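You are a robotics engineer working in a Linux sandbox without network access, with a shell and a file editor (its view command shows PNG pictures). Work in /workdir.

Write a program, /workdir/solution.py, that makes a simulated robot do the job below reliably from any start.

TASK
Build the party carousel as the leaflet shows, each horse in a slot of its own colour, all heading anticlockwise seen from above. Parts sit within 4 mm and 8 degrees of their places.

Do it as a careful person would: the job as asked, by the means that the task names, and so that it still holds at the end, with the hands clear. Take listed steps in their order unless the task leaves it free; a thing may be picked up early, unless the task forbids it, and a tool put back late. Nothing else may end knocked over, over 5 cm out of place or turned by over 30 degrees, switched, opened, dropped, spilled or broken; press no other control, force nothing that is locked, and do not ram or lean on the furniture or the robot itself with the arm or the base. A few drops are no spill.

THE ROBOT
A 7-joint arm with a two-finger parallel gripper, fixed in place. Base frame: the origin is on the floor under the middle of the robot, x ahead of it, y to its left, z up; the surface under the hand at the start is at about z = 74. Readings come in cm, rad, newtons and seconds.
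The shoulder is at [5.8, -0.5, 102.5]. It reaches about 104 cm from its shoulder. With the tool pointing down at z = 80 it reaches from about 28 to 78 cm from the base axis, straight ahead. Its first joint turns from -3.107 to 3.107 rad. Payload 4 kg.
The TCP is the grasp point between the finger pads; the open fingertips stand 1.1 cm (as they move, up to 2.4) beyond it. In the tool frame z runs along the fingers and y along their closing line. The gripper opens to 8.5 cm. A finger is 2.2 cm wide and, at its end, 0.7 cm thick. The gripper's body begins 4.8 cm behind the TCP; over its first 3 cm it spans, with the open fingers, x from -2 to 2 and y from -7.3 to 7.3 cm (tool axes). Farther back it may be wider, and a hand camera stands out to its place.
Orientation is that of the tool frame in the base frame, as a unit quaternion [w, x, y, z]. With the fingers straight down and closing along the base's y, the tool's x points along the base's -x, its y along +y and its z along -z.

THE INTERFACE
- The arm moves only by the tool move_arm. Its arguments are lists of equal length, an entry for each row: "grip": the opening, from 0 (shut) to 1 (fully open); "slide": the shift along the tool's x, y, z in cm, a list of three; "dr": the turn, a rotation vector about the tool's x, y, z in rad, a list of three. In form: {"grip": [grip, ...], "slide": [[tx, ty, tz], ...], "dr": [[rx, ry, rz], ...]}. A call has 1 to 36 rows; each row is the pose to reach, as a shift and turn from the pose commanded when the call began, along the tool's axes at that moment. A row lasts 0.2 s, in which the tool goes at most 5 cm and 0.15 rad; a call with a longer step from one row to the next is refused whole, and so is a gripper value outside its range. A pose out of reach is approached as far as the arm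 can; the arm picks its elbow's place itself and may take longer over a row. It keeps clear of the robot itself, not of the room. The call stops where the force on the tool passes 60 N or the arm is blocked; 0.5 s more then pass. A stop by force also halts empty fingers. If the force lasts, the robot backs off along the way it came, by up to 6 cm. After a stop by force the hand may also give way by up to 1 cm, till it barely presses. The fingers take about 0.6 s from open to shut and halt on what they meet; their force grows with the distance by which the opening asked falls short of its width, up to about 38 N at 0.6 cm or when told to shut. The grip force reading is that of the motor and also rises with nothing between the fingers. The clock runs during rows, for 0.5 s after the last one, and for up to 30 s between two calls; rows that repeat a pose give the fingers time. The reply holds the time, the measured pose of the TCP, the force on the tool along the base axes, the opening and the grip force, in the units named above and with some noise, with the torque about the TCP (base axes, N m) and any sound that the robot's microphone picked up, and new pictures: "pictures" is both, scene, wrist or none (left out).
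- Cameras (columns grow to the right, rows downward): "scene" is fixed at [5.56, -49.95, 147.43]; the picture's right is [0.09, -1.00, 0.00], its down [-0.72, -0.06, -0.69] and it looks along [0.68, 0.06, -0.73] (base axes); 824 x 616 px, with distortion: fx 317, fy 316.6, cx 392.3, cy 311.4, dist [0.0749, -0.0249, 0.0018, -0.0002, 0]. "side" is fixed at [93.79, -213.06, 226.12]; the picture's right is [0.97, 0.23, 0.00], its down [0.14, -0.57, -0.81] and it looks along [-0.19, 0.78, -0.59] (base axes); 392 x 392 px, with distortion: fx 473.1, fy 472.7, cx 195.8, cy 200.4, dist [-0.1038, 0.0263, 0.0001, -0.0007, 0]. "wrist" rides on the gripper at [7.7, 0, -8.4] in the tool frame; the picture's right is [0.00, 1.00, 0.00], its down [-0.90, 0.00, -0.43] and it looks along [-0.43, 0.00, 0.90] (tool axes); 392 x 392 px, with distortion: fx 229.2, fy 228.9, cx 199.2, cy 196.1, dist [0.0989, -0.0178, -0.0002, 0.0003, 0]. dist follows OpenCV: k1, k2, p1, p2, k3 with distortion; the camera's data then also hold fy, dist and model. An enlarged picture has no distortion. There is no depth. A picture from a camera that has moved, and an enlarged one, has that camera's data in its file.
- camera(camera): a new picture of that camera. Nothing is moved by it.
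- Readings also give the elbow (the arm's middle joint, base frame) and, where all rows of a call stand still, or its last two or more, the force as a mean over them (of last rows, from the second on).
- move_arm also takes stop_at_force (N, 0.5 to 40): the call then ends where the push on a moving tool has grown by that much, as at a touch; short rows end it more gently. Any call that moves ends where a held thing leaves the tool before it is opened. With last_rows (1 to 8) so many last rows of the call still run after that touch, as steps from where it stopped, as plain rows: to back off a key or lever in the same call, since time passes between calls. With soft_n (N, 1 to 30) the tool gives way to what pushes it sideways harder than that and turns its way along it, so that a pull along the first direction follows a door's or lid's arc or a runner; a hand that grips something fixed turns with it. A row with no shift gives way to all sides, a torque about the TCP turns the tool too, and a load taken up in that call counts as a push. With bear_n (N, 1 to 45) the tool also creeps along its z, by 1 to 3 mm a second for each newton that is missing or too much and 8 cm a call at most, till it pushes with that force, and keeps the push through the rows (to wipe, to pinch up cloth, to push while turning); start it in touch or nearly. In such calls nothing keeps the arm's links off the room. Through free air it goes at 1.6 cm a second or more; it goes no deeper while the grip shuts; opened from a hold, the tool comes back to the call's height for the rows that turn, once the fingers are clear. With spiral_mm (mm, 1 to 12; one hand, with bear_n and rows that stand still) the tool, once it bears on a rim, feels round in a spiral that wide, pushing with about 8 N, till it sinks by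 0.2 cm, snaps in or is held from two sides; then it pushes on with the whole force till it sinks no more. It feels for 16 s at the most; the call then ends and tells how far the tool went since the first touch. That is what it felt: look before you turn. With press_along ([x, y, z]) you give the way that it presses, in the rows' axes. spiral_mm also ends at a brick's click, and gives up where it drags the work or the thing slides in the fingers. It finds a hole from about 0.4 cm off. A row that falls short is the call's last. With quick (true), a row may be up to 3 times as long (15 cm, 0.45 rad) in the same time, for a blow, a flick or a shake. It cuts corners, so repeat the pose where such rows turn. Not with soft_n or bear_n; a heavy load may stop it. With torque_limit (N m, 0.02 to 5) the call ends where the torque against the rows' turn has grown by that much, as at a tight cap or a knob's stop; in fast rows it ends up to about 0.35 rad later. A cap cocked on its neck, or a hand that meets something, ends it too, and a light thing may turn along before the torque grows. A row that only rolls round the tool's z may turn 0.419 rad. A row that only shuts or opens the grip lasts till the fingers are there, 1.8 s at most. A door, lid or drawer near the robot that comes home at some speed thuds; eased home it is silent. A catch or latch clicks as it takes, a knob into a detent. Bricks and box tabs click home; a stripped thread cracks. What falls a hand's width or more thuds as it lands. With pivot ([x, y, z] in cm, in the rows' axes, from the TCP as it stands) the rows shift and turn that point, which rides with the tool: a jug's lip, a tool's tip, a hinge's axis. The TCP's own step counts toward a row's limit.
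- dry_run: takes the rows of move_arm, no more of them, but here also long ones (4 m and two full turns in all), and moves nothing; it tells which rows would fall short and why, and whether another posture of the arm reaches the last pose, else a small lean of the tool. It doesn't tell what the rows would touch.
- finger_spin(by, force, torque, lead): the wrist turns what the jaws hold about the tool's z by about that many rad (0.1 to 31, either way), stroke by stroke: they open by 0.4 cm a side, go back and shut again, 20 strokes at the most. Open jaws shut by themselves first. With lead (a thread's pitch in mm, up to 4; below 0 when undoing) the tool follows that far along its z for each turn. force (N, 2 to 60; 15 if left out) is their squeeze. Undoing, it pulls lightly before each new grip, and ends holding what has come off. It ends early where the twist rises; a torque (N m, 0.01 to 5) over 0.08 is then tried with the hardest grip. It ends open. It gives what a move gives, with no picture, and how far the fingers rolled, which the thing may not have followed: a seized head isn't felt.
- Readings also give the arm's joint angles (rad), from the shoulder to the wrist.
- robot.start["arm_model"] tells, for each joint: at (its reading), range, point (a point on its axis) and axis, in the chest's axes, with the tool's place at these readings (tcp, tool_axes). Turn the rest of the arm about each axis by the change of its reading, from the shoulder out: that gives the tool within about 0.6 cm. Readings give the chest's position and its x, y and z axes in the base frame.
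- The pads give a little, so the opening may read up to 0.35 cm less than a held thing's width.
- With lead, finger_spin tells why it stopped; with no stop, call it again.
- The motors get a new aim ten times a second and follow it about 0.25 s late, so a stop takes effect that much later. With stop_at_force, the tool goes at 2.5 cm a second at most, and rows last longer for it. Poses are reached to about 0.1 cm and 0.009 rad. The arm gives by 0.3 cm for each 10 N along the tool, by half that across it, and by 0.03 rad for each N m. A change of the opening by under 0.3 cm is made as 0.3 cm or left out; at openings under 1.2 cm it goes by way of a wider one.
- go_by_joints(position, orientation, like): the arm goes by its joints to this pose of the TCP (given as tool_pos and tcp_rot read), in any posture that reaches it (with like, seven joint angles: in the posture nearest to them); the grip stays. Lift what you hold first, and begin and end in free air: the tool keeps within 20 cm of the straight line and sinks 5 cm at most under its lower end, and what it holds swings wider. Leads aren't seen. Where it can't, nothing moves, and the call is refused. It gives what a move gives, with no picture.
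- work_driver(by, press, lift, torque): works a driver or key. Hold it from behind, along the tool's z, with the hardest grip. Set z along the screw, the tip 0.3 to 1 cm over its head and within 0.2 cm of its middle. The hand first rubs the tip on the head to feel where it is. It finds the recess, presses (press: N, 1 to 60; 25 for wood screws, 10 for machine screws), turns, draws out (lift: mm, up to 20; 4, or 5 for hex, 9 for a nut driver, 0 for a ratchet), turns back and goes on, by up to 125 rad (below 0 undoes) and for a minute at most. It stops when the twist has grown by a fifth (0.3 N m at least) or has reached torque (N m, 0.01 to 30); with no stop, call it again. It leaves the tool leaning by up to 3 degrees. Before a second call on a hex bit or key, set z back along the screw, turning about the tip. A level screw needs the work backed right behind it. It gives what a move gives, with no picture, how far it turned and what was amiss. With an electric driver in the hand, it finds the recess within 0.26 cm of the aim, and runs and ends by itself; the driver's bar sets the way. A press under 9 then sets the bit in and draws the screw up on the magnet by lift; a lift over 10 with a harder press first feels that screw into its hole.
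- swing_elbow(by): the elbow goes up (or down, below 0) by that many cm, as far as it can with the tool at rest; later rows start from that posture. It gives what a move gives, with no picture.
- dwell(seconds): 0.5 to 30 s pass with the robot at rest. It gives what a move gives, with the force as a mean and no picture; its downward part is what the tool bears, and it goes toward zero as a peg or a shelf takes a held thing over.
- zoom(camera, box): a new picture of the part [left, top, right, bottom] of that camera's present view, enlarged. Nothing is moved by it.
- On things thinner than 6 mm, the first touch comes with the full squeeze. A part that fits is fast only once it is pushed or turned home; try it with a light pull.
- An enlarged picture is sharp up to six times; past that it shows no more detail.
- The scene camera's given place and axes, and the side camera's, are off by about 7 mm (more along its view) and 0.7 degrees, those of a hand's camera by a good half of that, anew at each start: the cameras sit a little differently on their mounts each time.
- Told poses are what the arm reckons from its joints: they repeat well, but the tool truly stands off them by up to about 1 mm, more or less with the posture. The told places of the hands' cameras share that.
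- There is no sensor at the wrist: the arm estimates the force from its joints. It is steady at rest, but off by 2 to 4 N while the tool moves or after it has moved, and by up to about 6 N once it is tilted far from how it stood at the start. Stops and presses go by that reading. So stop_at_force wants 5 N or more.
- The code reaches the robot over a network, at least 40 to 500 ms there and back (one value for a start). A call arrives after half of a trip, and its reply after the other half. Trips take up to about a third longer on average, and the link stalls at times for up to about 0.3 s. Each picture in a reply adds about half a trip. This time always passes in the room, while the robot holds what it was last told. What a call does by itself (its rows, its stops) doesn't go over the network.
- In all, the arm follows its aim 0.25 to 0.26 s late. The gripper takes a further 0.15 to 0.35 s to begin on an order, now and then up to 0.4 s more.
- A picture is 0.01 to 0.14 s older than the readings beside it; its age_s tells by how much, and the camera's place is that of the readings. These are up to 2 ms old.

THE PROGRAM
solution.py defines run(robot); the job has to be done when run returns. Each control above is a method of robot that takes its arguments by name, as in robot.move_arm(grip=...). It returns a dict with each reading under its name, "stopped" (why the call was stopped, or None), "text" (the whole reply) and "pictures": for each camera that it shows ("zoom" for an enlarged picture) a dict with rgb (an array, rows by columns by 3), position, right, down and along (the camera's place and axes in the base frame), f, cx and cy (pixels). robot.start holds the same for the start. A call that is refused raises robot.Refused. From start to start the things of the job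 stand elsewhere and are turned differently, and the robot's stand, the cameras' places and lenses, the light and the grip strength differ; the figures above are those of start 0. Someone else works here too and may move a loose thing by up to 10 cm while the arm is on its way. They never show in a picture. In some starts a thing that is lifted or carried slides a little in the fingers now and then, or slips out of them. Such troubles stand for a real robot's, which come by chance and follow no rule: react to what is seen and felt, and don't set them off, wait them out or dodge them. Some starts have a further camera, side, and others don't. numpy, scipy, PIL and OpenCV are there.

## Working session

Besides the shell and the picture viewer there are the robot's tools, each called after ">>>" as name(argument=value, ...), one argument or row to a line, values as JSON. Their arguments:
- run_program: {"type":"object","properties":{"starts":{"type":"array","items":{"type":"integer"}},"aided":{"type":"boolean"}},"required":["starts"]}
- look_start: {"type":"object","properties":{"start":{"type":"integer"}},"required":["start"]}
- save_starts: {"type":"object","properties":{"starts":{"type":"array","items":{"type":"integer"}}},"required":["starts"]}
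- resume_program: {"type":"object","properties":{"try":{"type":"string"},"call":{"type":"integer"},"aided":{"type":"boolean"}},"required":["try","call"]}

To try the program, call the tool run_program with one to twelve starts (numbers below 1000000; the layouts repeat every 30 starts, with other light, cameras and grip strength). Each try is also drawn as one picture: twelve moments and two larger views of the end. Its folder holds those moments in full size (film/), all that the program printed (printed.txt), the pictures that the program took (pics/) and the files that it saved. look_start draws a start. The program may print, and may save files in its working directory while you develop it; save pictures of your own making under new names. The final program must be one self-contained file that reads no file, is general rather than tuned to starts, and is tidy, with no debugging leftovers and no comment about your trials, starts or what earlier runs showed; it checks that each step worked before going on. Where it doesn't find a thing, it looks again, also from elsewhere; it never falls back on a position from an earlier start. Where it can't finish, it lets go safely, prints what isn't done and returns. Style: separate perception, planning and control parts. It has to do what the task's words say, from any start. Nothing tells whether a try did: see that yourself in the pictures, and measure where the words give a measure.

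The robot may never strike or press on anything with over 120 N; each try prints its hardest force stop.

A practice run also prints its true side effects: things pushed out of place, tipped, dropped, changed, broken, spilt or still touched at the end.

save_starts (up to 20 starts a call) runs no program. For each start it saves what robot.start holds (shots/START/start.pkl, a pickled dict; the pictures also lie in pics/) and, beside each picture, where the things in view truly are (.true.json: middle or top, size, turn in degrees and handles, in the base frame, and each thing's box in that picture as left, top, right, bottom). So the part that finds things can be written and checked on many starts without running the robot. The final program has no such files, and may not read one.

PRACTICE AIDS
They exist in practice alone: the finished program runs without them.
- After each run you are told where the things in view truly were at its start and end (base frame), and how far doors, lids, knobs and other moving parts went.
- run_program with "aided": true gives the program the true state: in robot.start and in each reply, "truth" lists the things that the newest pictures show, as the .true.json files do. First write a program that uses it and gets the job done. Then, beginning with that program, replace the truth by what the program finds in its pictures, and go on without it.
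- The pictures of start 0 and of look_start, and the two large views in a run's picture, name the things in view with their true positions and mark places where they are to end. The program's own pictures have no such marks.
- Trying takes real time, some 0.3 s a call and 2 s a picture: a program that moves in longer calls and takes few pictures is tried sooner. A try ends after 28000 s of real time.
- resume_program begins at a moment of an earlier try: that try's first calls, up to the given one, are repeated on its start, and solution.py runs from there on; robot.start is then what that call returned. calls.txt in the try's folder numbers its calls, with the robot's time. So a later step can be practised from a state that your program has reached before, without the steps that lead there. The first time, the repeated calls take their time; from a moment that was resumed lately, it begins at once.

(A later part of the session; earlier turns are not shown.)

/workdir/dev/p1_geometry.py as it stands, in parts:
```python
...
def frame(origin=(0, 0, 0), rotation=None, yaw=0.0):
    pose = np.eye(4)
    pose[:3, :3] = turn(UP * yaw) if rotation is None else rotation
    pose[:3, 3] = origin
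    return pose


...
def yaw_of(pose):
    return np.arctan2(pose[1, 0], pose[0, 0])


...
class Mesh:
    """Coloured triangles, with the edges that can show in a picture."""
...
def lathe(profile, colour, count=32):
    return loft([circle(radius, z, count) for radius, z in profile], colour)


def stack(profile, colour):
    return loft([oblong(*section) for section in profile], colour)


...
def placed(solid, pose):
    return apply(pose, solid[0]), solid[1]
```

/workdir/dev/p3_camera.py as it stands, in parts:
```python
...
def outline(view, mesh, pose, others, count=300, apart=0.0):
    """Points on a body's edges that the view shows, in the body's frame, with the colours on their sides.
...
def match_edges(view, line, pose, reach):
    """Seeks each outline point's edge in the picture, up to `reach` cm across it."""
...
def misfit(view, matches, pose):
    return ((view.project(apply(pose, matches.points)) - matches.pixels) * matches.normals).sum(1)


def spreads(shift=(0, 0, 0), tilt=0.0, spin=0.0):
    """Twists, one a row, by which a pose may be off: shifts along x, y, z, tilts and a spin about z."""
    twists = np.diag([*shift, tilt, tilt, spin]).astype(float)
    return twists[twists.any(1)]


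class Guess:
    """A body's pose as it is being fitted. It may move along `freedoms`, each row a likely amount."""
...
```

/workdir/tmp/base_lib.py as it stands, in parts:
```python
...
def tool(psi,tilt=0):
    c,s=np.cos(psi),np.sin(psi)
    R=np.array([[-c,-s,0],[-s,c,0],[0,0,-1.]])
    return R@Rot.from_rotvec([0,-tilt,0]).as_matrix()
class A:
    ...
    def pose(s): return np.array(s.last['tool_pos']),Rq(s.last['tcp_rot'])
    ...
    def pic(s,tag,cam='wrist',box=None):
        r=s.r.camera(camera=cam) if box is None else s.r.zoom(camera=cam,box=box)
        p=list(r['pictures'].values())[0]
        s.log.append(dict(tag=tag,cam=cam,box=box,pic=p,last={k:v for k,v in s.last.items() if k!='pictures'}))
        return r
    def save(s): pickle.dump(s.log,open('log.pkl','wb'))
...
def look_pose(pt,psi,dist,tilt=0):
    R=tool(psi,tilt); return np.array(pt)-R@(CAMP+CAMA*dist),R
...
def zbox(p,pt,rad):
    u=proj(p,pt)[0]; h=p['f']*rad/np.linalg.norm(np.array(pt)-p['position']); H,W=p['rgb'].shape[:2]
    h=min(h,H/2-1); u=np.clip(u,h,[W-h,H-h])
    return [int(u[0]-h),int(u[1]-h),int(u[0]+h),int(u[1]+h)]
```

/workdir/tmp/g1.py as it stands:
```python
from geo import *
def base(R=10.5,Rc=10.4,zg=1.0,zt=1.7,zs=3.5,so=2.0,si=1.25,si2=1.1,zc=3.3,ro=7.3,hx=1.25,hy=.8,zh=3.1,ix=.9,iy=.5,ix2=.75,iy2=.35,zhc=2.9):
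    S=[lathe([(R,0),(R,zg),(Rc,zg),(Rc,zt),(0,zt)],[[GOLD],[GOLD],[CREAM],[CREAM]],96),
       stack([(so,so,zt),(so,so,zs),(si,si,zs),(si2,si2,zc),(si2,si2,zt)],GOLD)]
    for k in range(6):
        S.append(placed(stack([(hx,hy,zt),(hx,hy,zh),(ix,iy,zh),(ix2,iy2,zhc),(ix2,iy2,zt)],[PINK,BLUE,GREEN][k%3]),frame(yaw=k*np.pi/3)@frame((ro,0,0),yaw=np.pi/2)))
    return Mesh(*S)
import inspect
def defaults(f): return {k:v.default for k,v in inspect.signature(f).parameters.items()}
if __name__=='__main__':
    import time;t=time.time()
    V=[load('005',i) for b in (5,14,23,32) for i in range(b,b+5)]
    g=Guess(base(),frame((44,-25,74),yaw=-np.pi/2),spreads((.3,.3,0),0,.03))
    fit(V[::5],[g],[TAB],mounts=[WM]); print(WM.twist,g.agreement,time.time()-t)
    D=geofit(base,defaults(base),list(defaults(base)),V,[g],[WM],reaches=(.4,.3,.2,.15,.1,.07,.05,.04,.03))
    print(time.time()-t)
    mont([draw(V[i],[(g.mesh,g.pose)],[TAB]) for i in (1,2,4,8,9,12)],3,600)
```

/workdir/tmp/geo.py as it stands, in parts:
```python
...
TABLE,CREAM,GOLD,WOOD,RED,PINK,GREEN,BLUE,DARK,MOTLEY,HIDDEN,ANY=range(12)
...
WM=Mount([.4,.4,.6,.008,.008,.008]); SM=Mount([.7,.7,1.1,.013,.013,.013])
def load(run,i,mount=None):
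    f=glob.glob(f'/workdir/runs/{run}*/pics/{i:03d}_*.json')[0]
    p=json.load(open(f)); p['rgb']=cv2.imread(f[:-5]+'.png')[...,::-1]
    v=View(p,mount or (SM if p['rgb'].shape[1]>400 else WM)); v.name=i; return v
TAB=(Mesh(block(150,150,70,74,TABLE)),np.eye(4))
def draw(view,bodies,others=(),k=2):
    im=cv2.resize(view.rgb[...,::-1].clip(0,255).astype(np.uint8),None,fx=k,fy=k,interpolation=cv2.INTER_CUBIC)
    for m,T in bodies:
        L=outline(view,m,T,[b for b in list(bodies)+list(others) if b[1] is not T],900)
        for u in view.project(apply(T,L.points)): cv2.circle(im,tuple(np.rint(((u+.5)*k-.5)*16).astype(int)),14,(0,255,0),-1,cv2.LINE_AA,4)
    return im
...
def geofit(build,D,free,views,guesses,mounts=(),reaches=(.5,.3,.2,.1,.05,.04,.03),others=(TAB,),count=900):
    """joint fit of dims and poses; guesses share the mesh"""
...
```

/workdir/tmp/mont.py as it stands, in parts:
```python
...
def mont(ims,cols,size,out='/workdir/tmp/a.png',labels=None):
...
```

View /workdir/tmp/a.png

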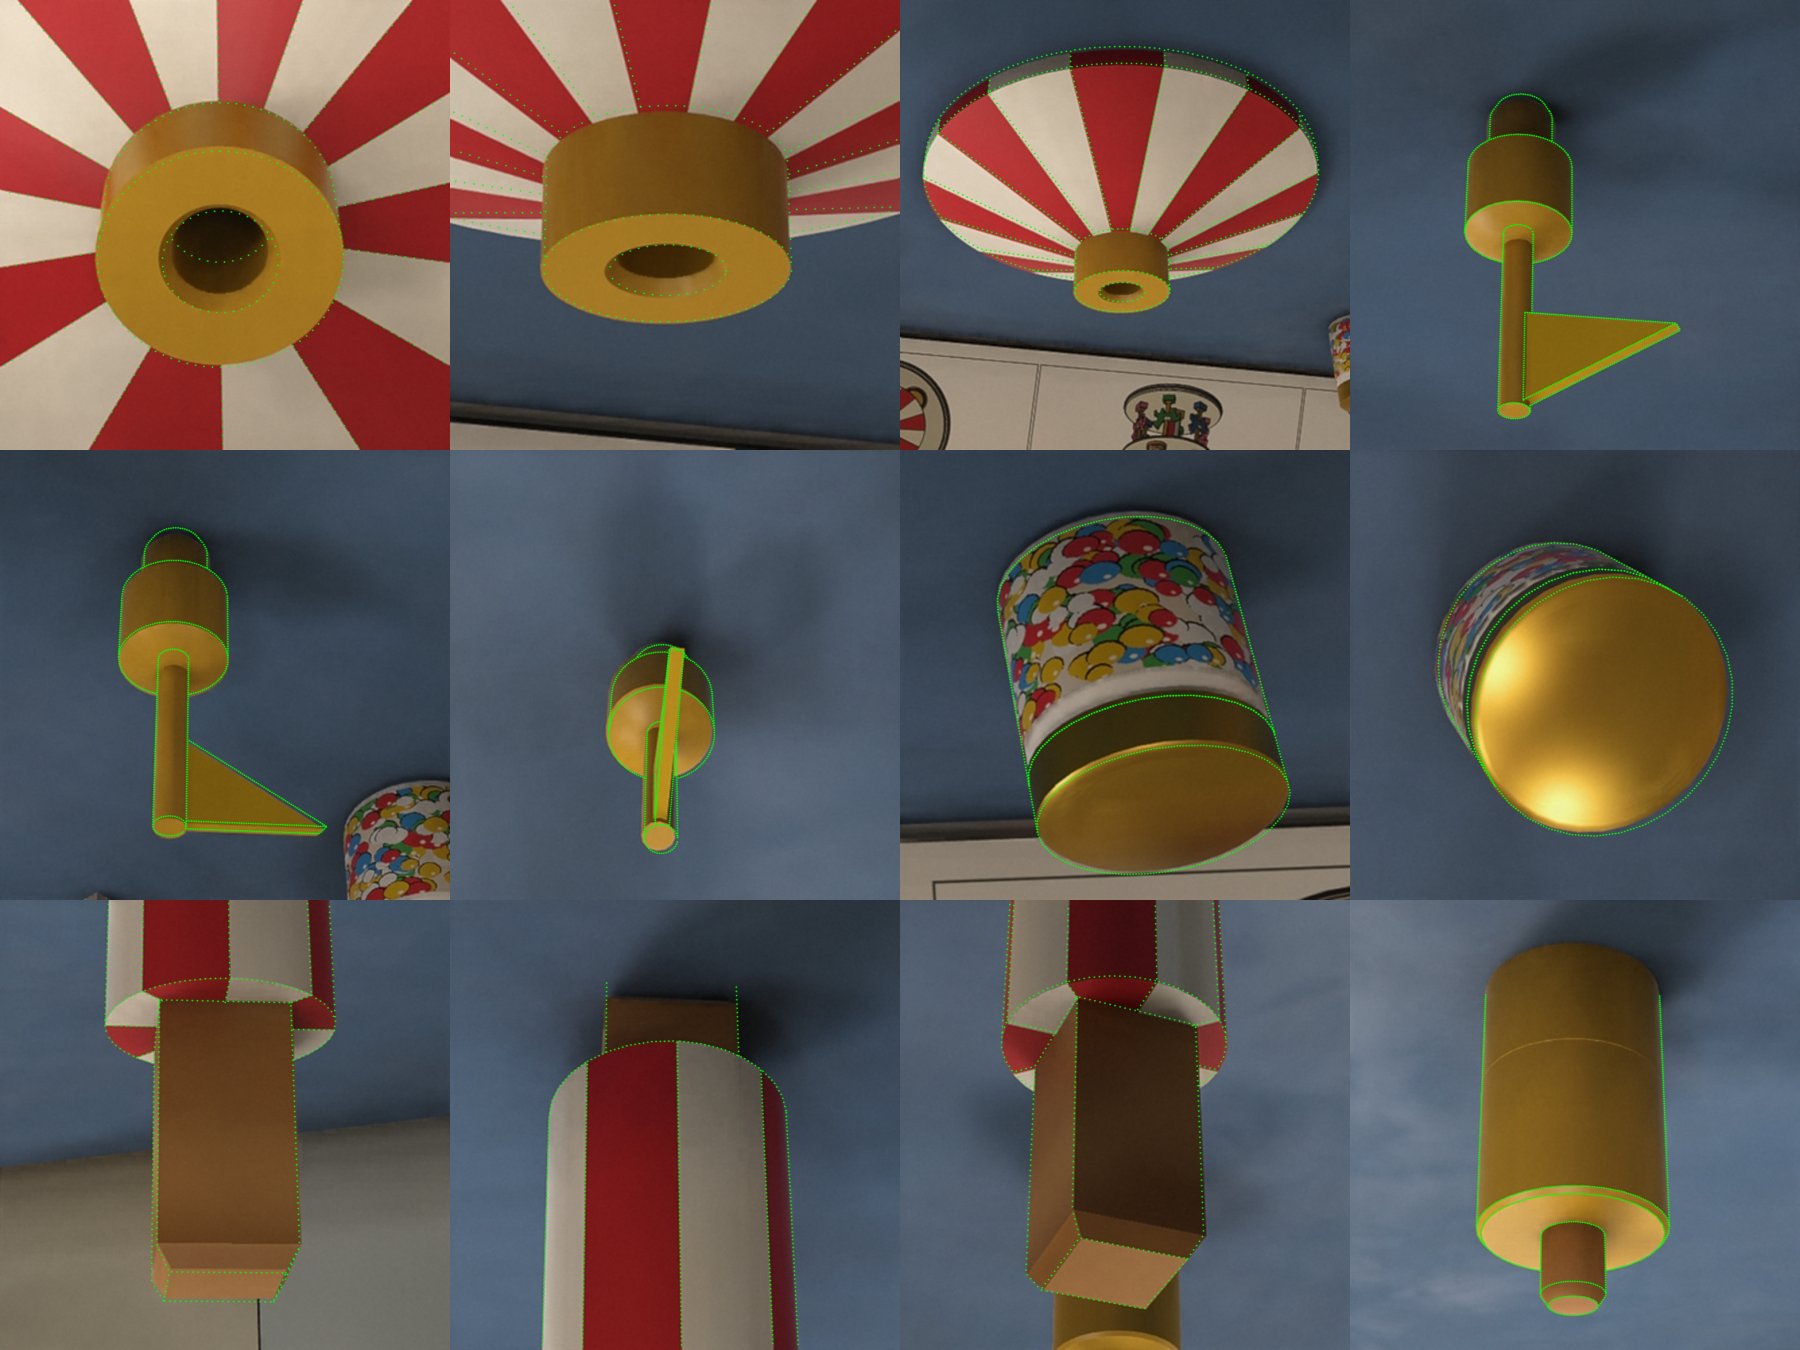

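View /workdir/tmp/b.png

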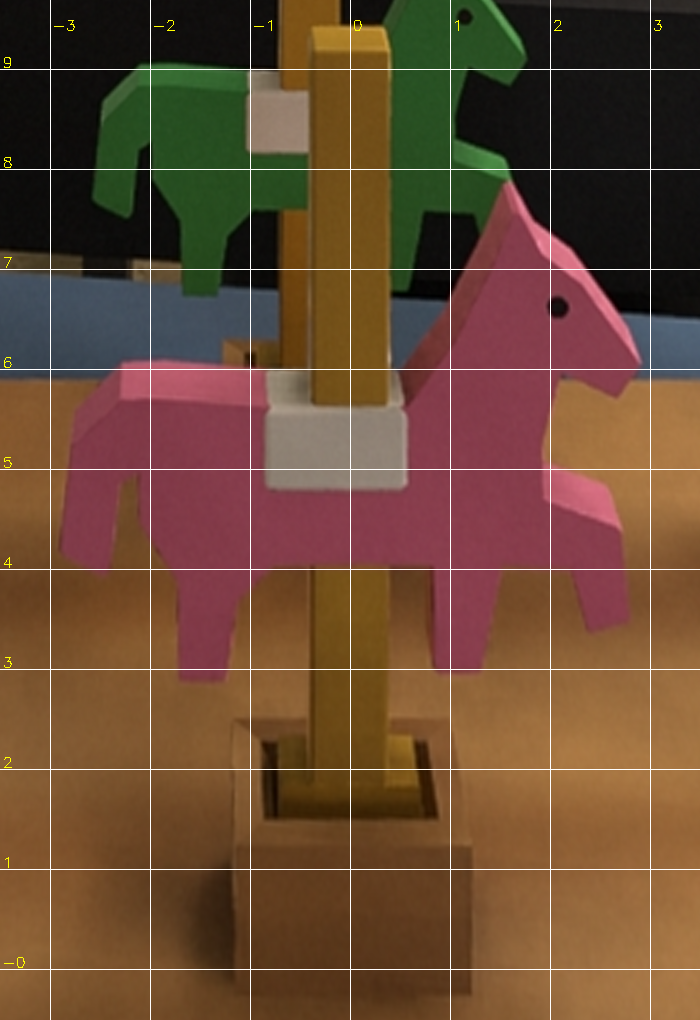

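```bash
cd /workdir; cat > solution.py <<'E'
import sys; sys.path.insert(0,'/workdir/tmp')
from base_lib import *
def run(robot):
    a=A(robot); f=lambda x:np.array2string(np.asarray(x),precision=1,suppress_small=True,floatmode='fixed')
    def bearing(p): return np.arctan2(p[1]+.5,p[0]-5.8)
    aim=[None,None]
    def rel(p,R,n,hold=0,**k):
        p0,R0=aim; d=R0.T@(np.array(p)-p0); w=Rot.from_matrix(R0.T@R).as_rotvec()
        fr=[(i+1)/n for i in range(n)]+[1]*hold
        a.last=robot.move_arm(grip=[1]*len(fr),slide=[list(d*x) for x in fr],dr=[list(w*x) for x in fr],**k); aim[:]=np.array(p,float),R
    def err(tag):
        p,R=a.pose(); print(tag,'t',a.last['t'],'mm',f(10*(p-aim[0])),'mrad',f(1000*Rot.from_matrix(R@aim[1].T).as_rotvec()),a.last['force'])
    def joints(p,R,phi):
        a.joints(p,R,like=[bearing(p),.4,0,1.5,0,1.2,phi-np.pi]); aim[:]=np.array(p,float),R
    R=tool(1.5); p=np.array([46,-20,100.]); joints(p,R,2.)
    for i in range(4): a.last=robot.dwell(seconds=.5); err('dwell')
    for d in ([0,0,-8],[3,3,0],[0,0,5]):
        rel(aim[0]+d,R,3); err(str(d))
        for i in range(3): a.last=robot.dwell(seconds=1); err(' dwell')
    for i in range(6): rel(aim[0]+[0,0,-.5],R,2); err('down')
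    for i in range(6): rel(aim[0]+[0,0.03,0],R,1); err('y')
    for i in range(6): rel(aim[0]+[0.03,0,0],R,1); err('x')
    for i in range(5): rel(aim[0],Rot.from_rotvec([0.003,0,0]).as_matrix()@aim[1],1); err('rx')
    rel(aim[0]+[0,0,-3],aim[1],12); err('slow')
    rel(aim[0]+[0,0,-1],aim[1],4,stop_at_force=8); err('stopf')
    rel(aim[0]+[0,0,8],aim[1],4)
    b=np.array([44,-25,76.])
    for k,(phi,dist,tilt) in enumerate([(.5,19,0),(.5,34,0),(2.1,19,0),(2.1,34,0),(2.1,26,.45),(3.2,26,.5),(3.2,26,-.45),(3.7,19,0),(3.7,34,0),(5.3,19,0),(5.3,34,0),(5.3,26,-.4)]):
        p,R=look_pose(b,bearing(b)+phi,dist,tilt)
        try:
            rel(aim[0]*[1,1,0]+[0,0,100],aim[1],6); joints(p*[1,1,0]+[0,0,100],R,phi); rel(p,R,6,hold=3)
        except robot.Refused: print('refused',k); continue
        w=a.pic('w')['pictures']['wrist']; a.pic('z',box=zbox(w,b,9.5))
    sc=robot.start['pictures']['scene']; a.pic('s','scene',zbox(sc,b,14))
    a.save()
E
```

```text
(no output)
```

>>> run_program(
  starts=[0],
  aided=true,
)

```text
start 0: the program ran to its end; ended at 138 s after 101 calls; force stops 0; side effects: none; picture: runs/007_start0/film.png
truly, at the start (base frame, cm): carousel base middle [44.0, -25.0, 75.8], turned -90.0 degrees; pink horse middle [39.5, 3.4, 79.6], turned -96.0 degrees; blue horse middle [34.2, 13.0, 79.6], turned -96.0 degrees; green horse middle [32.2, -4.9, 79.6], turned -96.0 degrees; pink horse middle [38.5, -5.6, 79.6], turned -96.0 degrees; blue horse middle [40.5, 12.3, 79.6], turned -96.0 degrees; green horse middle [33.2, 4.1, 79.6], turned -96.0 degrees; striped column middle [66.8, -40.6, 81.0], turned -111.0 degrees; carousel deck middle [41.5, -51.7, 74.9], turned -12.0 degrees; favour jar middle [66.6, 9.7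, 76.1], turned -79.0 degrees; favour jar middle [50.2, 8.2, 76.1], turned -167.0 degrees; favour jar middle [64.6, -18.3, 76.1], turned -119.0 degrees; favour jar middle [58.1, 10.2, 76.1], turned 172.0 degrees; upper post middle [67.0, -61.5, 77.4], turned -114.0 degrees; striped canopy middle [56.7, -4.8, 76.2], turned 92.0 degrees; carousel flag middle [62.1, -26.5, 77.0], turned 104.0 degrees
truly, at the end (base frame, cm): carousel base middle [44.0, -25.0, 75.8], turned -90.0 degrees; pink horse middle [39.5, 3.4, 79.6], turned -96.0 degrees; blue horse middle [34.2, 13.0, 79.6], turned -96.0 degrees; green horse middle [32.2, -4.9, 79.6], turned -96.0 degrees; pink horse middle [38.5, -5.6, 79.6], turned -96.0 degrees; blue horse middle [40.5, 12.3, 79.6], turned -96.0 degrees; green horse middle [33.2, 4.1, 79.6], turned -96.0 degrees; striped column middle [66.8, -40.6, 81.0], turned -111.0 degrees; carousel deck middle [41.5, -51.7, 74.9], turned -12.0 degrees; favour jar middle [66.6, 9.7, 76.1], turned -79.0 degrees; favour jar middle [50.2, 8.2, 76.1], turned -167.0 degrees; favour jar middle [64.6, -18.3, 76.1], turned -119.0 degrees; favour jar middle [58.1, 10.2, 76.1], turned 172.0 degrees; upper post middle [67.0, -61.5, 77.4], turned -114.0 degrees; striped canopy middle [56.7, -4.8, 76.2], turned 92.0 degrees; carousel flag middle [62.1, -26.5, 77.0], turned 104.0 degrees
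5, 0.6, -0.8]
down t 36.6 mm [ 0.0 -0.2  0.3] mrad [ 2.7 -2.9  2.9] [-1.4, 0.6, -0.7]
down t 37.6 mm [0.1 0.0 0.2] mrad [ 2.7 -2.9  2.9] [-0.4, 1.5, -0.6]
down t 38.5 mm [ 0.4 -0.4  0.1] mrad [ 2.7 -2.9  2.9] [-1.0, 2.3, -0.4]
y t 39.3 mm [ 0.4 -0.7  0.3] mrad [ 2.7 -2.9  2.9] [-0.8, 2.3, -0.3]
y t 40.0 mm [0.3 0.4 0.5] mrad [ 2.7 -2.9  2.9] [-0.6, 2.0, 0.0]
y t 40.8 mm [ 0.3 -0.0  0.5] mrad [ 2.7 -2.9  2.9] [-0.6, 2.0, -0.2]
y t 41.6 mm [ 0.3 -0.3  0.5] mrad [ 2.7 -2.9  2.9] [-0.7, 2.1, -0.2]
y t 42.3 mm [0.1 0.3 0.3] mrad [ 2.7 -2.9  2.9] [-1.0, 2.1, -0.3]
y t 43.1 mm [ 0.1 -0.1  0.4] mrad [ 2.7 -2.9  2.9] [-0.9, 1.8, 0.0]
x t 43.8 mm [-0.2 -0.1  0.4] mrad [ 2.7 -2.9  2.9] [-1.0, 2.1, -0.3]
x t 44.6 mm [0.7 0.1 0.5] mrad [ 2.7 -2.9  2.9] [-1.2, 2.0, 0.2]
x t 45.4 mm [0.3 0.1 0.4] mrad [ 2.7 -2.9  2.9] [-1.4, 1.9, 0.2]
x t 46.1 mm [-0.0 -0.0  0.5] mrad [ 2.7 -2.9  2.9] [-1.1, 2.0, 0.1]
x t 46.9 mm [-0.3  0.1  0.5] mrad [ 2.7 -2.9  2.9] [-1.1, 2.0, 0.1]
x t 47.6 mm [ 0.6 -0.1  0.4] mrad [ 2.7 -2.9  2.9] [-1.2, 2.1, -0.4]
rx t 48.4 mm [ 0.5 -0.1  0.5] mrad [-0.3 -2.9  2.9] [-1.0, 2.0, -0.3]
rx t 49.2 mm [ 0.5 -0.1  0.5] mrad [-3.3 -2.9  2.9] [-1.2, 2.1, -0.3]
rx t 49.9 mm [ 0.4 -0.3  0.5] mrad [ 2.3 -0.4  4.3] [-1.4, 1.8, -1.1]
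rx t 50.7 mm [ 0.5 -0.3  0.4] mrad [-0.7 -0.4  2.9] [-1.5, 1.7, -1.0]
rx t 51.5 mm [ 0.5 -0.3  0.5] mrad [-3.7 -0.4  2.9] [-1.5, 1.8, -0.9]
slow t 54.4 mm [-0.4 -0.2  0.2] mrad [-3.7 -0.4  2.9] [-0.6, 0.7, -0.6]
stopf t 55.8 mm [ 0.3 -0.4  0.5] mrad [-3.7 -0.4  2.9] [-1.2, 0.4, 0.1]
joints err [-0.03 -0.02  0.01] [-0.576, 0.377, 0.023, 1.539, -0.012, 1.225, -2.606] None
joints err [0.01 0.04 0.04] [-0.51, 0.255, 0.204, 1.717, -0.056, 1.175, -2.48] None
joints err [-0.    0.05 -0.06] [-0.585, 0.389, 0.01, 1.522, -0.002, 1.229, -1.023] None
joints err [-0.03 -0.03 -0.06] [-0.728, 0.476, -0.038, 1.384, 0.019, 1.281, -0.922] None
joints err [0.03 0.02 0.  ] [-1.009, 0.792, -0.227, 0.932, -0.155, 1.751, -0.791] None
refused 5
joints err [ 0.03 -0.    0.02] [-0.607, 0.045, 0.021, 2.084, -0.098, 0.565, 0.188] None
joints err [-0.02 -0.02 -0.03] [-0.565, 0.393, 0.019, 1.515, -0.005, 1.232, 0.574] None
joints err [-0.    0.04 -0.04] [-0.428, 0.522, 0.14, 1.309, -0.07, 1.316, 0.553] None
joints err [-0.01 -0.    0.04] [-0.611, 0.38, -0.045, 1.534, 0.014, 1.225, 2.154] None
joints err [-0.    0.03  0.03] [-0.497, 0.312, -0.068, 1.637, 0.024, 1.194, 2.014] None
joints err [0.01 0.01 0.02] [-0.988, 0.66, -0.353, 1.187, -0.089, 1.588, 2.272] None
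```

```bash
cd /workdir; ls runs; head -44 runs/007*/printed.txt
```

```text
001_start0
004_start0
005_start0
006_start0
007_start0
joints err [0.05 0.   0.02] [-0.463, 0.37, 0.009, 1.55, -0.007, 1.222, -1.166] None
dwell t 12.1 mm [0.4 0.0 0.2] mrad [ 2.7 -2.9  2.9] [0.2, 1.1, -1.2]
dwell t 13.1 mm [0.4 0.1 0.2] mrad [ 2.7 -2.9  2.9] [0.3, 1.0, -1.3]
dwell t 14.2 mm [0.4 0.1 0.2] mrad [ 2.7 -2.9  2.9] [0.3, 0.9, -1.3]
dwell t 15.2 mm [0.4 0.1 0.2] mrad [ 2.7 -2.9  2.9] [0.0, 1.0, -1.2]
[0, 0, -8] t 16.4 mm [ 0.2 -0.2  0.1] mrad [ 2.8 -0.1  2.9] [0.1, 0.0, 0.2]
 dwell t 17.9 mm [-0.3 -0.1  0.0] mrad [ 2.7 -2.9  2.9] [-0.5, 0.4, 0.3]
 dwell t 19.5 mm [-0.3  0.0  0.0] mrad [ 2.7 -2.9  2.9] [-0.6, 0.5, 0.4]
 dwell t 21.1 mm [-0.3  0.0  0.0] mrad [ 2.7 -2.9  2.9] [-0.5, 0.4, 0.3]
[3, 3, 0] t 22.2 mm [-0.3 -0.3  0.2] mrad [ 2.8 -0.1  2.9] [-1.2, 0.7, -1.3]
 dwell t 23.8 mm [-0.3 -0.2  0.2] mrad [ 2.7 -2.9  2.9] [-1.3, 0.6, -1.3]
 dwell t 25.4 mm [-0.3 -0.2  0.1] mrad [ 2.7 -2.9  2.9] [-1.0, 0.6, -1.3]
 dwell t 26.9 mm [-0.3 -0.2  0.1] mrad [ 2.7 -2.9  2.9] [-1.2, 0.8, -1.4]
[0, 0, 5] t 28.1 mm [-0.5  0.1  0.1] mrad [ 2.7 -2.9  2.9] [-0.7, 0.4, -3.0]
 dwell t 29.6 mm [-0.4  0.1  0.1] mrad [ 2.7 -2.9  2.9] [-0.5, 0.4, -3.0]
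 dwell t 31.2 mm [-0.4  0.1  0.1] mrad [ 2.7 -2.9  2.9] [-0.5, 0.2, -2.9]
 dwell t 32.8 mm [-0.4  0.1  0.1] mrad [ 2.7 -2.9  2.9] [-0.3, 0.3, -3.1]
down t 33.7 mm [-0.2  0.0  0.0] mrad [ 2.7 -2.9  2.9] [0.4, 1.0, -1.5]
down t 34.7 mm [-0.1  0.0  0.0] mrad [ 2.7 -2.9  2.9] [0.4, 0.2, -1.3]
down t 35.6 mm [-0.2 -0.1  0.1] mrad [ 2.7 -2.9  2.9] [-0.5, 0.6, -0.8]
down t 36.6 mm [ 0.0 -0.2  0.3] mrad [ 2.7 -2.9  2.9] [-1.4, 0.6, -0.7]
down t 37.6 mm [0.1 0.0 0.2] mrad [ 2.7 -2.9  2.9] [-0.4, 1.5, -0.6]
down t 38.5 mm [ 0.4 -0.4  0.1] mrad [ 2.7 -2.9  2.9] [-1.0, 2.3, -0.4]
y t 39.3 mm [ 0.4 -0.7  0.3] mrad [ 2.7 -2.9  2.9] [-0.8, 2.3, -0.3]
y t 40.0 mm [0.3 0.4 0.5] mrad [ 2.7 -2.9  2.9] [-0.6, 2.0, 0.0]
y t 40.8 mm [ 0.3 -0.0  0.5] mrad [ 2.7 -2.9  2.9] [-0.6, 2.0, -0.2]
y t 41.6 mm [ 0.3 -0.3  0.5] mrad [ 2.7 -2.9  2.9] [-0.7, 2.1, -0.2]
y t 42.3 mm [0.1 0.3 0.3] mrad [ 2.7 -2.9  2.9] [-1.0, 2.1, -0.3]
y t 43.1 mm [ 0.1 -0.1  0.4] mrad [ 2.7 -2.9  2.9] [-0.9, 1.8, 0.0]
x t 43.8 mm [-0.2 -0.1  0.4] mrad [ 2.7 -2.9  2.9] [-1.0, 2.1, -0.3]
x t 44.6 mm [0.7 0.1 0.5] mrad [ 2.7 -2.9  2.9] [-1.2, 2.0, 0.2]
x t 45.4 mm [0.3 0.1 0.4] mrad [ 2.7 -2.9  2.9] [-1.4, 1.9, 0.2]
x t 46.1 mm [-0.0 -0.0  0.5] mrad [ 2.7 -2.9  2.9] [-1.1, 2.0, 0.1]
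x t 46.9 mm [-0.3  0.1  0.5] mrad [ 2.7 -2.9  2.9] [-1.1, 2.0, 0.1]
x t 47.6 mm [ 0.6 -0.1  0.4] mrad [ 2.7 -2.9  2.9] [-1.2, 2.1, -0.4]
rx t 48.4 mm [ 0.5 -0.1  0.5] mrad [-0.3 -2.9  2.9] [-1.0, 2.0, -0.3]
rx t 49.2 mm [ 0.5 -0.1  0.5] mrad [-3.3 -2.9  2.9] [-1.2, 2.1, -0.3]
rx t 49.9 mm [ 0.4 -0.3  0.5] mrad [ 2.3 -0.4  4.3] [-1.4, 1.8, -1.1]
rx t 50.7 mm [ 0.5 -0.3  0.4] mrad [-0.7 -0.4  2.9] [-1.5, 1.7, -1.0]
rx t 51.5 mm [ 0.5 -0.3  0.5] mrad [-3.7 -0.4  2.9] [-1.5, 1.8, -0.9]
slow t 54.4 mm [-0.4 -0.2  0.2] mrad [-3.7 -0.4  2.9] [-0.6, 0.7, -0.6]
stopf t 55.8 mm [ 0.3 -0.4  0.5] mrad [-3.7 -0.4  2.9] [-1.2, 0.4, 0.1]
joints err [-0.03 -0.02  0.01] [-0.576, 0.377, 0.023, 1.539, -0.012, 1.225, -2.606] None
joints err [0.01 0.04 0.04] [-0.51, 0.255, 0.204, 1.717, -0.056, 1.175, -2.48] None
```

```bash
cd /workdir/tmp; cat > g4.py <<'E'
from g1 import *
ids=[int(f.split('/')[-1][:3]) for f in sorted(glob.glob('/workdir/runs/007*/pics/*.json'))][3:]
V=[load('007',i) for i in ids]; S=V.pop()
D=defaults(base); D.update(Rc=10.2,zg=1.0,zt=1.8,so=1.82,si=1.13,si2=1.03,zc=3.3,ro=7.3,hx=1.23,hy=.83,zh=3.0,ix=.83,iy=.43,ix2=.73,iy2=.33,zhc=2.8)
g=Guess(base(**D),frame((44,-25,74),yaw=-np.pi/2),spreads((.3,.3,0.0),0,.03))
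fit(V,[g],[TAB],mounts=[WM],reaches=(.8,.4,.2,.1,.05)); print(WM.twist,g.pose[:3,3])
for off in (0,):
    for v in V: v.middle+=off
    D=geofit(base,D,[k for k in D if k not in('zs',)],V,[g],[WM],reaches=(.1,.05,.04,.03))
np.save('wm.npy',WM.twist)
for k in range(0,len(V),2):
    out=''
    for v in V[k:k+2]:
        h=Guess(g.mesh,g.pose,spreads((.3,.3,.3),0,.03)); fit([v],[h],[TAB],reaches=(.2,.1,.05,.03),count=600)
        out+=' %s %.2f ag %.2f |'%(((h.pose[:3,3]-g.pose[:3,3])*10).round(2),np.degrees(yaw_of(h.pose)-yaw_of(g.pose)),h.agreement)
    print(k//2,out)
h=Guess(g.mesh,g.pose,[]); fit([S],[h],[TAB],mounts=[SM],reaches=(2,1,.5,.2,.1,.05)); print(SM.twist,h.agreement)
mont([draw(v,[(g.mesh,g.pose)],[TAB]) for v in (V[9],S)],2,800)
E
python3 g4.py
```

```text
[ 0.04135617 -0.18305179  0.93316726  0.00247682  0.00490704  0.00797368] [ 43.96296026 -24.94195714  74.        ]
R=10.695(8), Rc=10.459(8), zg=1.127(21), zt=1.789(9), so=1.851(3), si=1.151(9), si2=1.043(7), zc=3.410(22), ro=7.421(6), hx=1.242(3), hy=0.829(2), zh=3.066(8), ix=0.844(7), iy=0.433(5), ix2=0.761(13), iy2=0.342(8), zhc=2.769(52)
 pose [ 43.962 -24.951  74.   ] -90.02 lean 0.0 agree 0.64
 mount [ 5.500e-02 -2.171e-01  5.037e-01  4.000e-04  4.400e-03  8.800e-03]
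 med px [0.24, 0.33, 0.27, 0.38, 0.22, 0.27, 0.34, 0.37, 0.41, 0.58, 0.18, 0.3, 0.3, 0.33, 0.35, 0.74, 0.28, 0.36, 0.27, 0.74, 0.2, 0.34]
0  [ 0.05 -0.09 -0.07] -0.04 ag 0.70 | [ 0.12 -0.04 -0.11] -0.02 ag 0.71 |
1  [ 0.41  0.18 -0.51] 0.02 ag 0.61 | [ 0.08  0.09 -0.26] -0.02 ag 0.69 |
2  [-0.02 -0.08 -0.03] -0.04 ag 0.72 | [-0.02 -0.03 -0.17] -0.03 ag 0.66 |
3  [-0.24  0.57 -0.31] 0.02 ag 0.62 | [-0.15  0.18 -0.2 ] -0.01 ag 0.73 |
4  [0.2  0.36 0.26] 0.01 ag 0.70 | [ 0.3  -0.05  0.09] -0.01 ag 0.70 |
5  [ 0.09 -0.06 -0.44] 0.02 ag 0.69 | [ 0.21  0.01 -0.23] 0.01 ag 0.68 |
6  [ 0.1  -0.21  0.2 ] 0.00 ag 0.71 | [ 0.09 -0.17  0.18] 0.01 ag 0.68 |
7  [-0.53 -0.02  0.18] -0.06 ag 0.52 | [-0.09  0.2   0.47] 0.00 ag 0.68 |
8  [-0.17  0.1  -0.22] -0.01 ag 0.63 | [-0.11  0.1  -0.37] 0.01 ag 0.60 |
9  [-0.33 -0.21 -0.47] 0.14 ag 0.52 | [-0.41 -0.06 -0.59] 0.02 ag 0.69 |
10  [ 0.26 -0.12  0.33] 0.07 ag 0.72 | [0.17 0.1  0.49] 0.04 ag 0.70 |
[ 0.34308459  0.52316543 -0.2540021   0.00145112 -0.00136866  0.00090095] 0.6308724832214765
```

View /workdir/tmp/a.png

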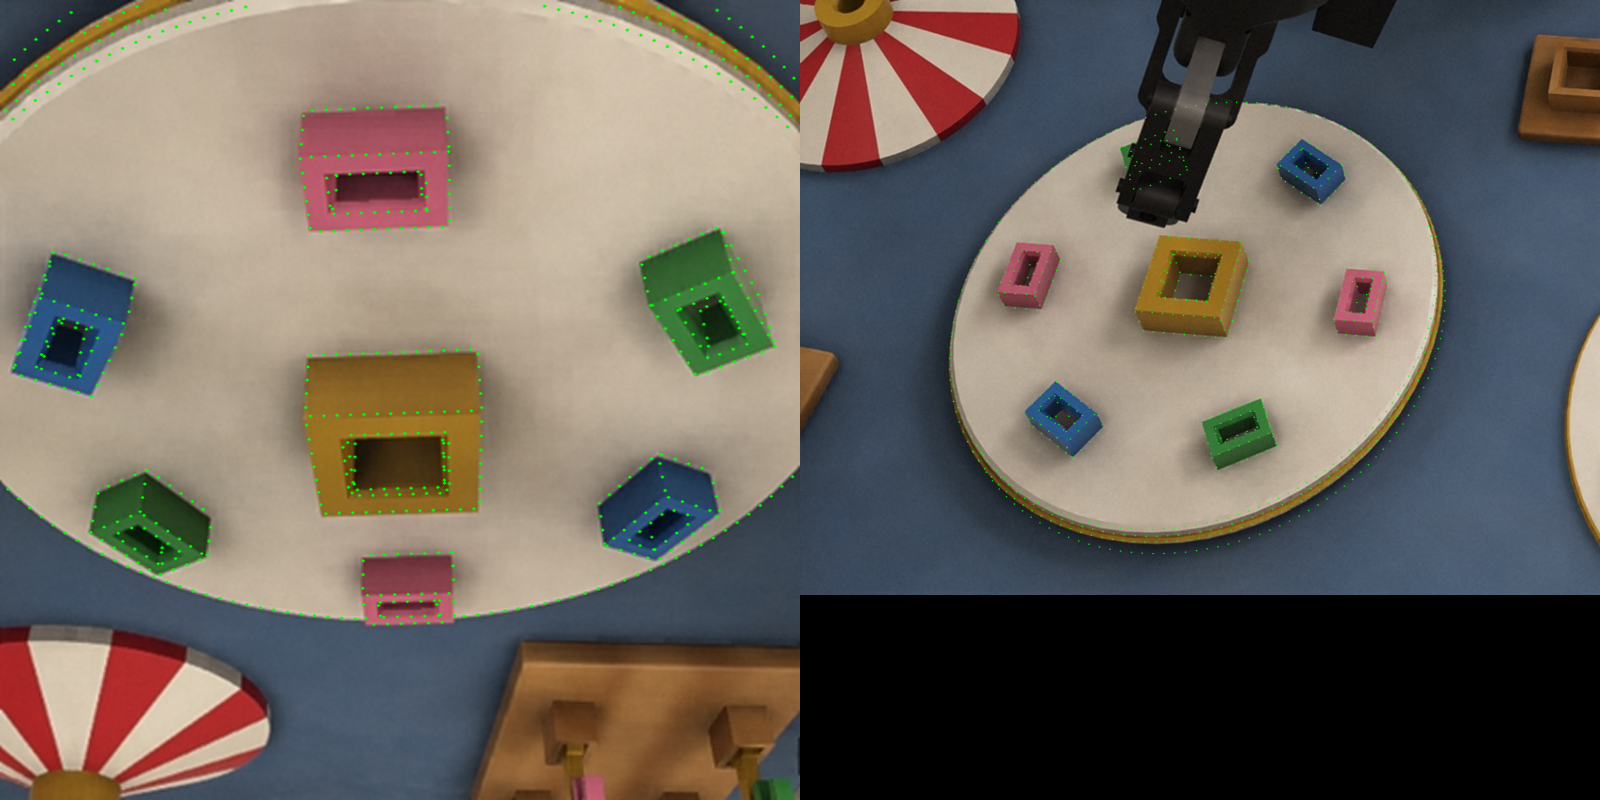

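```bash
cd /workdir/tmp; cat > g5.py <<'E'
from g1 import *
def base(R=10.5,Rc=10.4,z0=.9,zg=1.35,zt=1.8,zs=3.5,so=1.85,si=1.15,si2=1.04,zc=3.3,ro=7.42,hx=1.24,hy=.83,zh=3.05,ix=.84,iy=.44,ix2=.74,iy2=.34,zhc=2.8):
    S=[lathe([(0,z0),(R,z0),(R,zg),(Rc,zg),(Rc,zt),(0,zt)],[[GOLD],[GOLD],[GOLD],[CREAM],[CREAM]],96),
       stack([(so,so,zt),(so,so,zs),(si,si,zs),(si2,si2,zc),(si2,si2,zt)],GOLD)]
    for k in range(6):
        S.append(placed(stack([(hx,hy,zt),(hx,hy,zh),(ix,iy,zh),(ix2,iy2,zhc),(ix2,iy2,zt)],[PINK,BLUE,GREEN][k%3]),frame(yaw=k*np.pi/3)@frame((ro,0,0),yaw=np.pi/2)))
    return Mesh(*S)
if __name__=='__main__':
  ids=[int(f.split('/')[-1][:3]) for f in sorted(glob.glob('/workdir/runs/007*/pics/*.json'))][3:]
  V=[load('007',i) for i in ids]; S=V.pop(); V5=[load('005',i) for b in (5,14,23,32) for i in range(b+1,b+5)]
  WM.twist[:]=np.load('wm.npy'); D=defaults(base)
  g=Guess(base(**D),frame((43.96,-24.95,74),yaw=-np.pi/2),spreads((.3,.3,0.0),0,.03))
  D=geofit(base,D,[k for k in D if k not in('zs','zc','zhc')],V[1::2]+V5,[g],[WM],reaches=(.2,.15,.1,.05,.04,.03))
  np.save('wm.npy',WM.twist)
  # pixel offset of plain pictures against the zoom of the same pose
  for k in range(0,len(V),2):
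    h=Guess(g.mesh,g.pose,spreads((.3,.3,.3),0.01,.03)); fit([V[k+1]],[h],[TAB],reaches=(.2,.1,.05,.03),count=600)
    v=V[k]; M=match_edges(v,outline(v,h.mesh,h.pose,[TAB],900),h.pose,.1); e=misfit(v,M,h.pose); w=M.weights*(abs(e)<1)
    print(np.linalg.lstsq(M.normals*w[:,None],-e*w)[0].round(2),((h.pose[:3,3]-g.pose[:3,3])*10).round(2),end=';')
  h=Guess(g.mesh,g.pose,[]); fit([S],[h],[TAB],mounts=[SM],reaches=(2,1,.5,.2,.1,.05)); print(SM.twist,h.agreement)
  mont([draw(v,[(g.mesh,g.pose)],[TAB],k=4)[:700,:700] for v in (V[9],V[-1])]+[draw(S,[(g.mesh,g.pose)],[TAB],k=3)[1000:1750,1300:2050]],3,600)
E
python3 g5.py
```

```text
R=10.722(9), Rc=10.380(10), z0=1.134(17), zg=1.131(16), zt=1.781(5), so=1.846(2), si=1.146(3), si2=1.044(4), ro=7.420(7), hx=1.248(2), hy=0.834(1), zh=2.987(4), ix=0.846(4), iy=0.446(2), ix2=0.752(5), iy2=0.327(2)
 pose [ 43.961 -24.948  74.   ] -90.04 lean 0.0 agree 0.7
 mount [ 0.0516 -0.2355  0.5739  0.0011  0.0044  0.0094]
 med px [0.29, 0.2, 0.18, 0.2, 0.75, 0.84, 0.28, 0.75, 0.33, 0.77, 0.51, 0.35, 0.34, 1.85, 0.39, 0.4, 0.55, 0.28, 0.19, 0.41, 0.18, 1.07, 0.21, 0.68, 0.22, 1.08, 0.27]
[-0.06  0.03] [ 0.11 -0.09 -0.  ];[0.04 0.03] [ 0.08  0.04 -0.2 ];[-0.02  0.11] [-0.01 -0.1  -0.11];[0.05 0.11] [-0.13  0.12 -0.12];[ 0.09 -0.01] [ 0.34  0.36 -0.  ];[0.15 0.02] [ 0.54 -0.16 -0.65];[0.07 0.11] [ 0.09 -0.16  0.2 ];[0.06 0.07] [-0.29  0.22  0.26];[-0.04  0.18] [-0.19  0.13 -0.25];[0.05 0.03] [-0.46  0.05 -0.38];[0.09 0.21] [0.12 0.27 0.09];[ 2.26532015e-01  3.12388111e-01 -1.85575878e-01 -1.47821921e-03
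 -1.17973817e-04  9.26058183e-05] 0.5617283950617284
```

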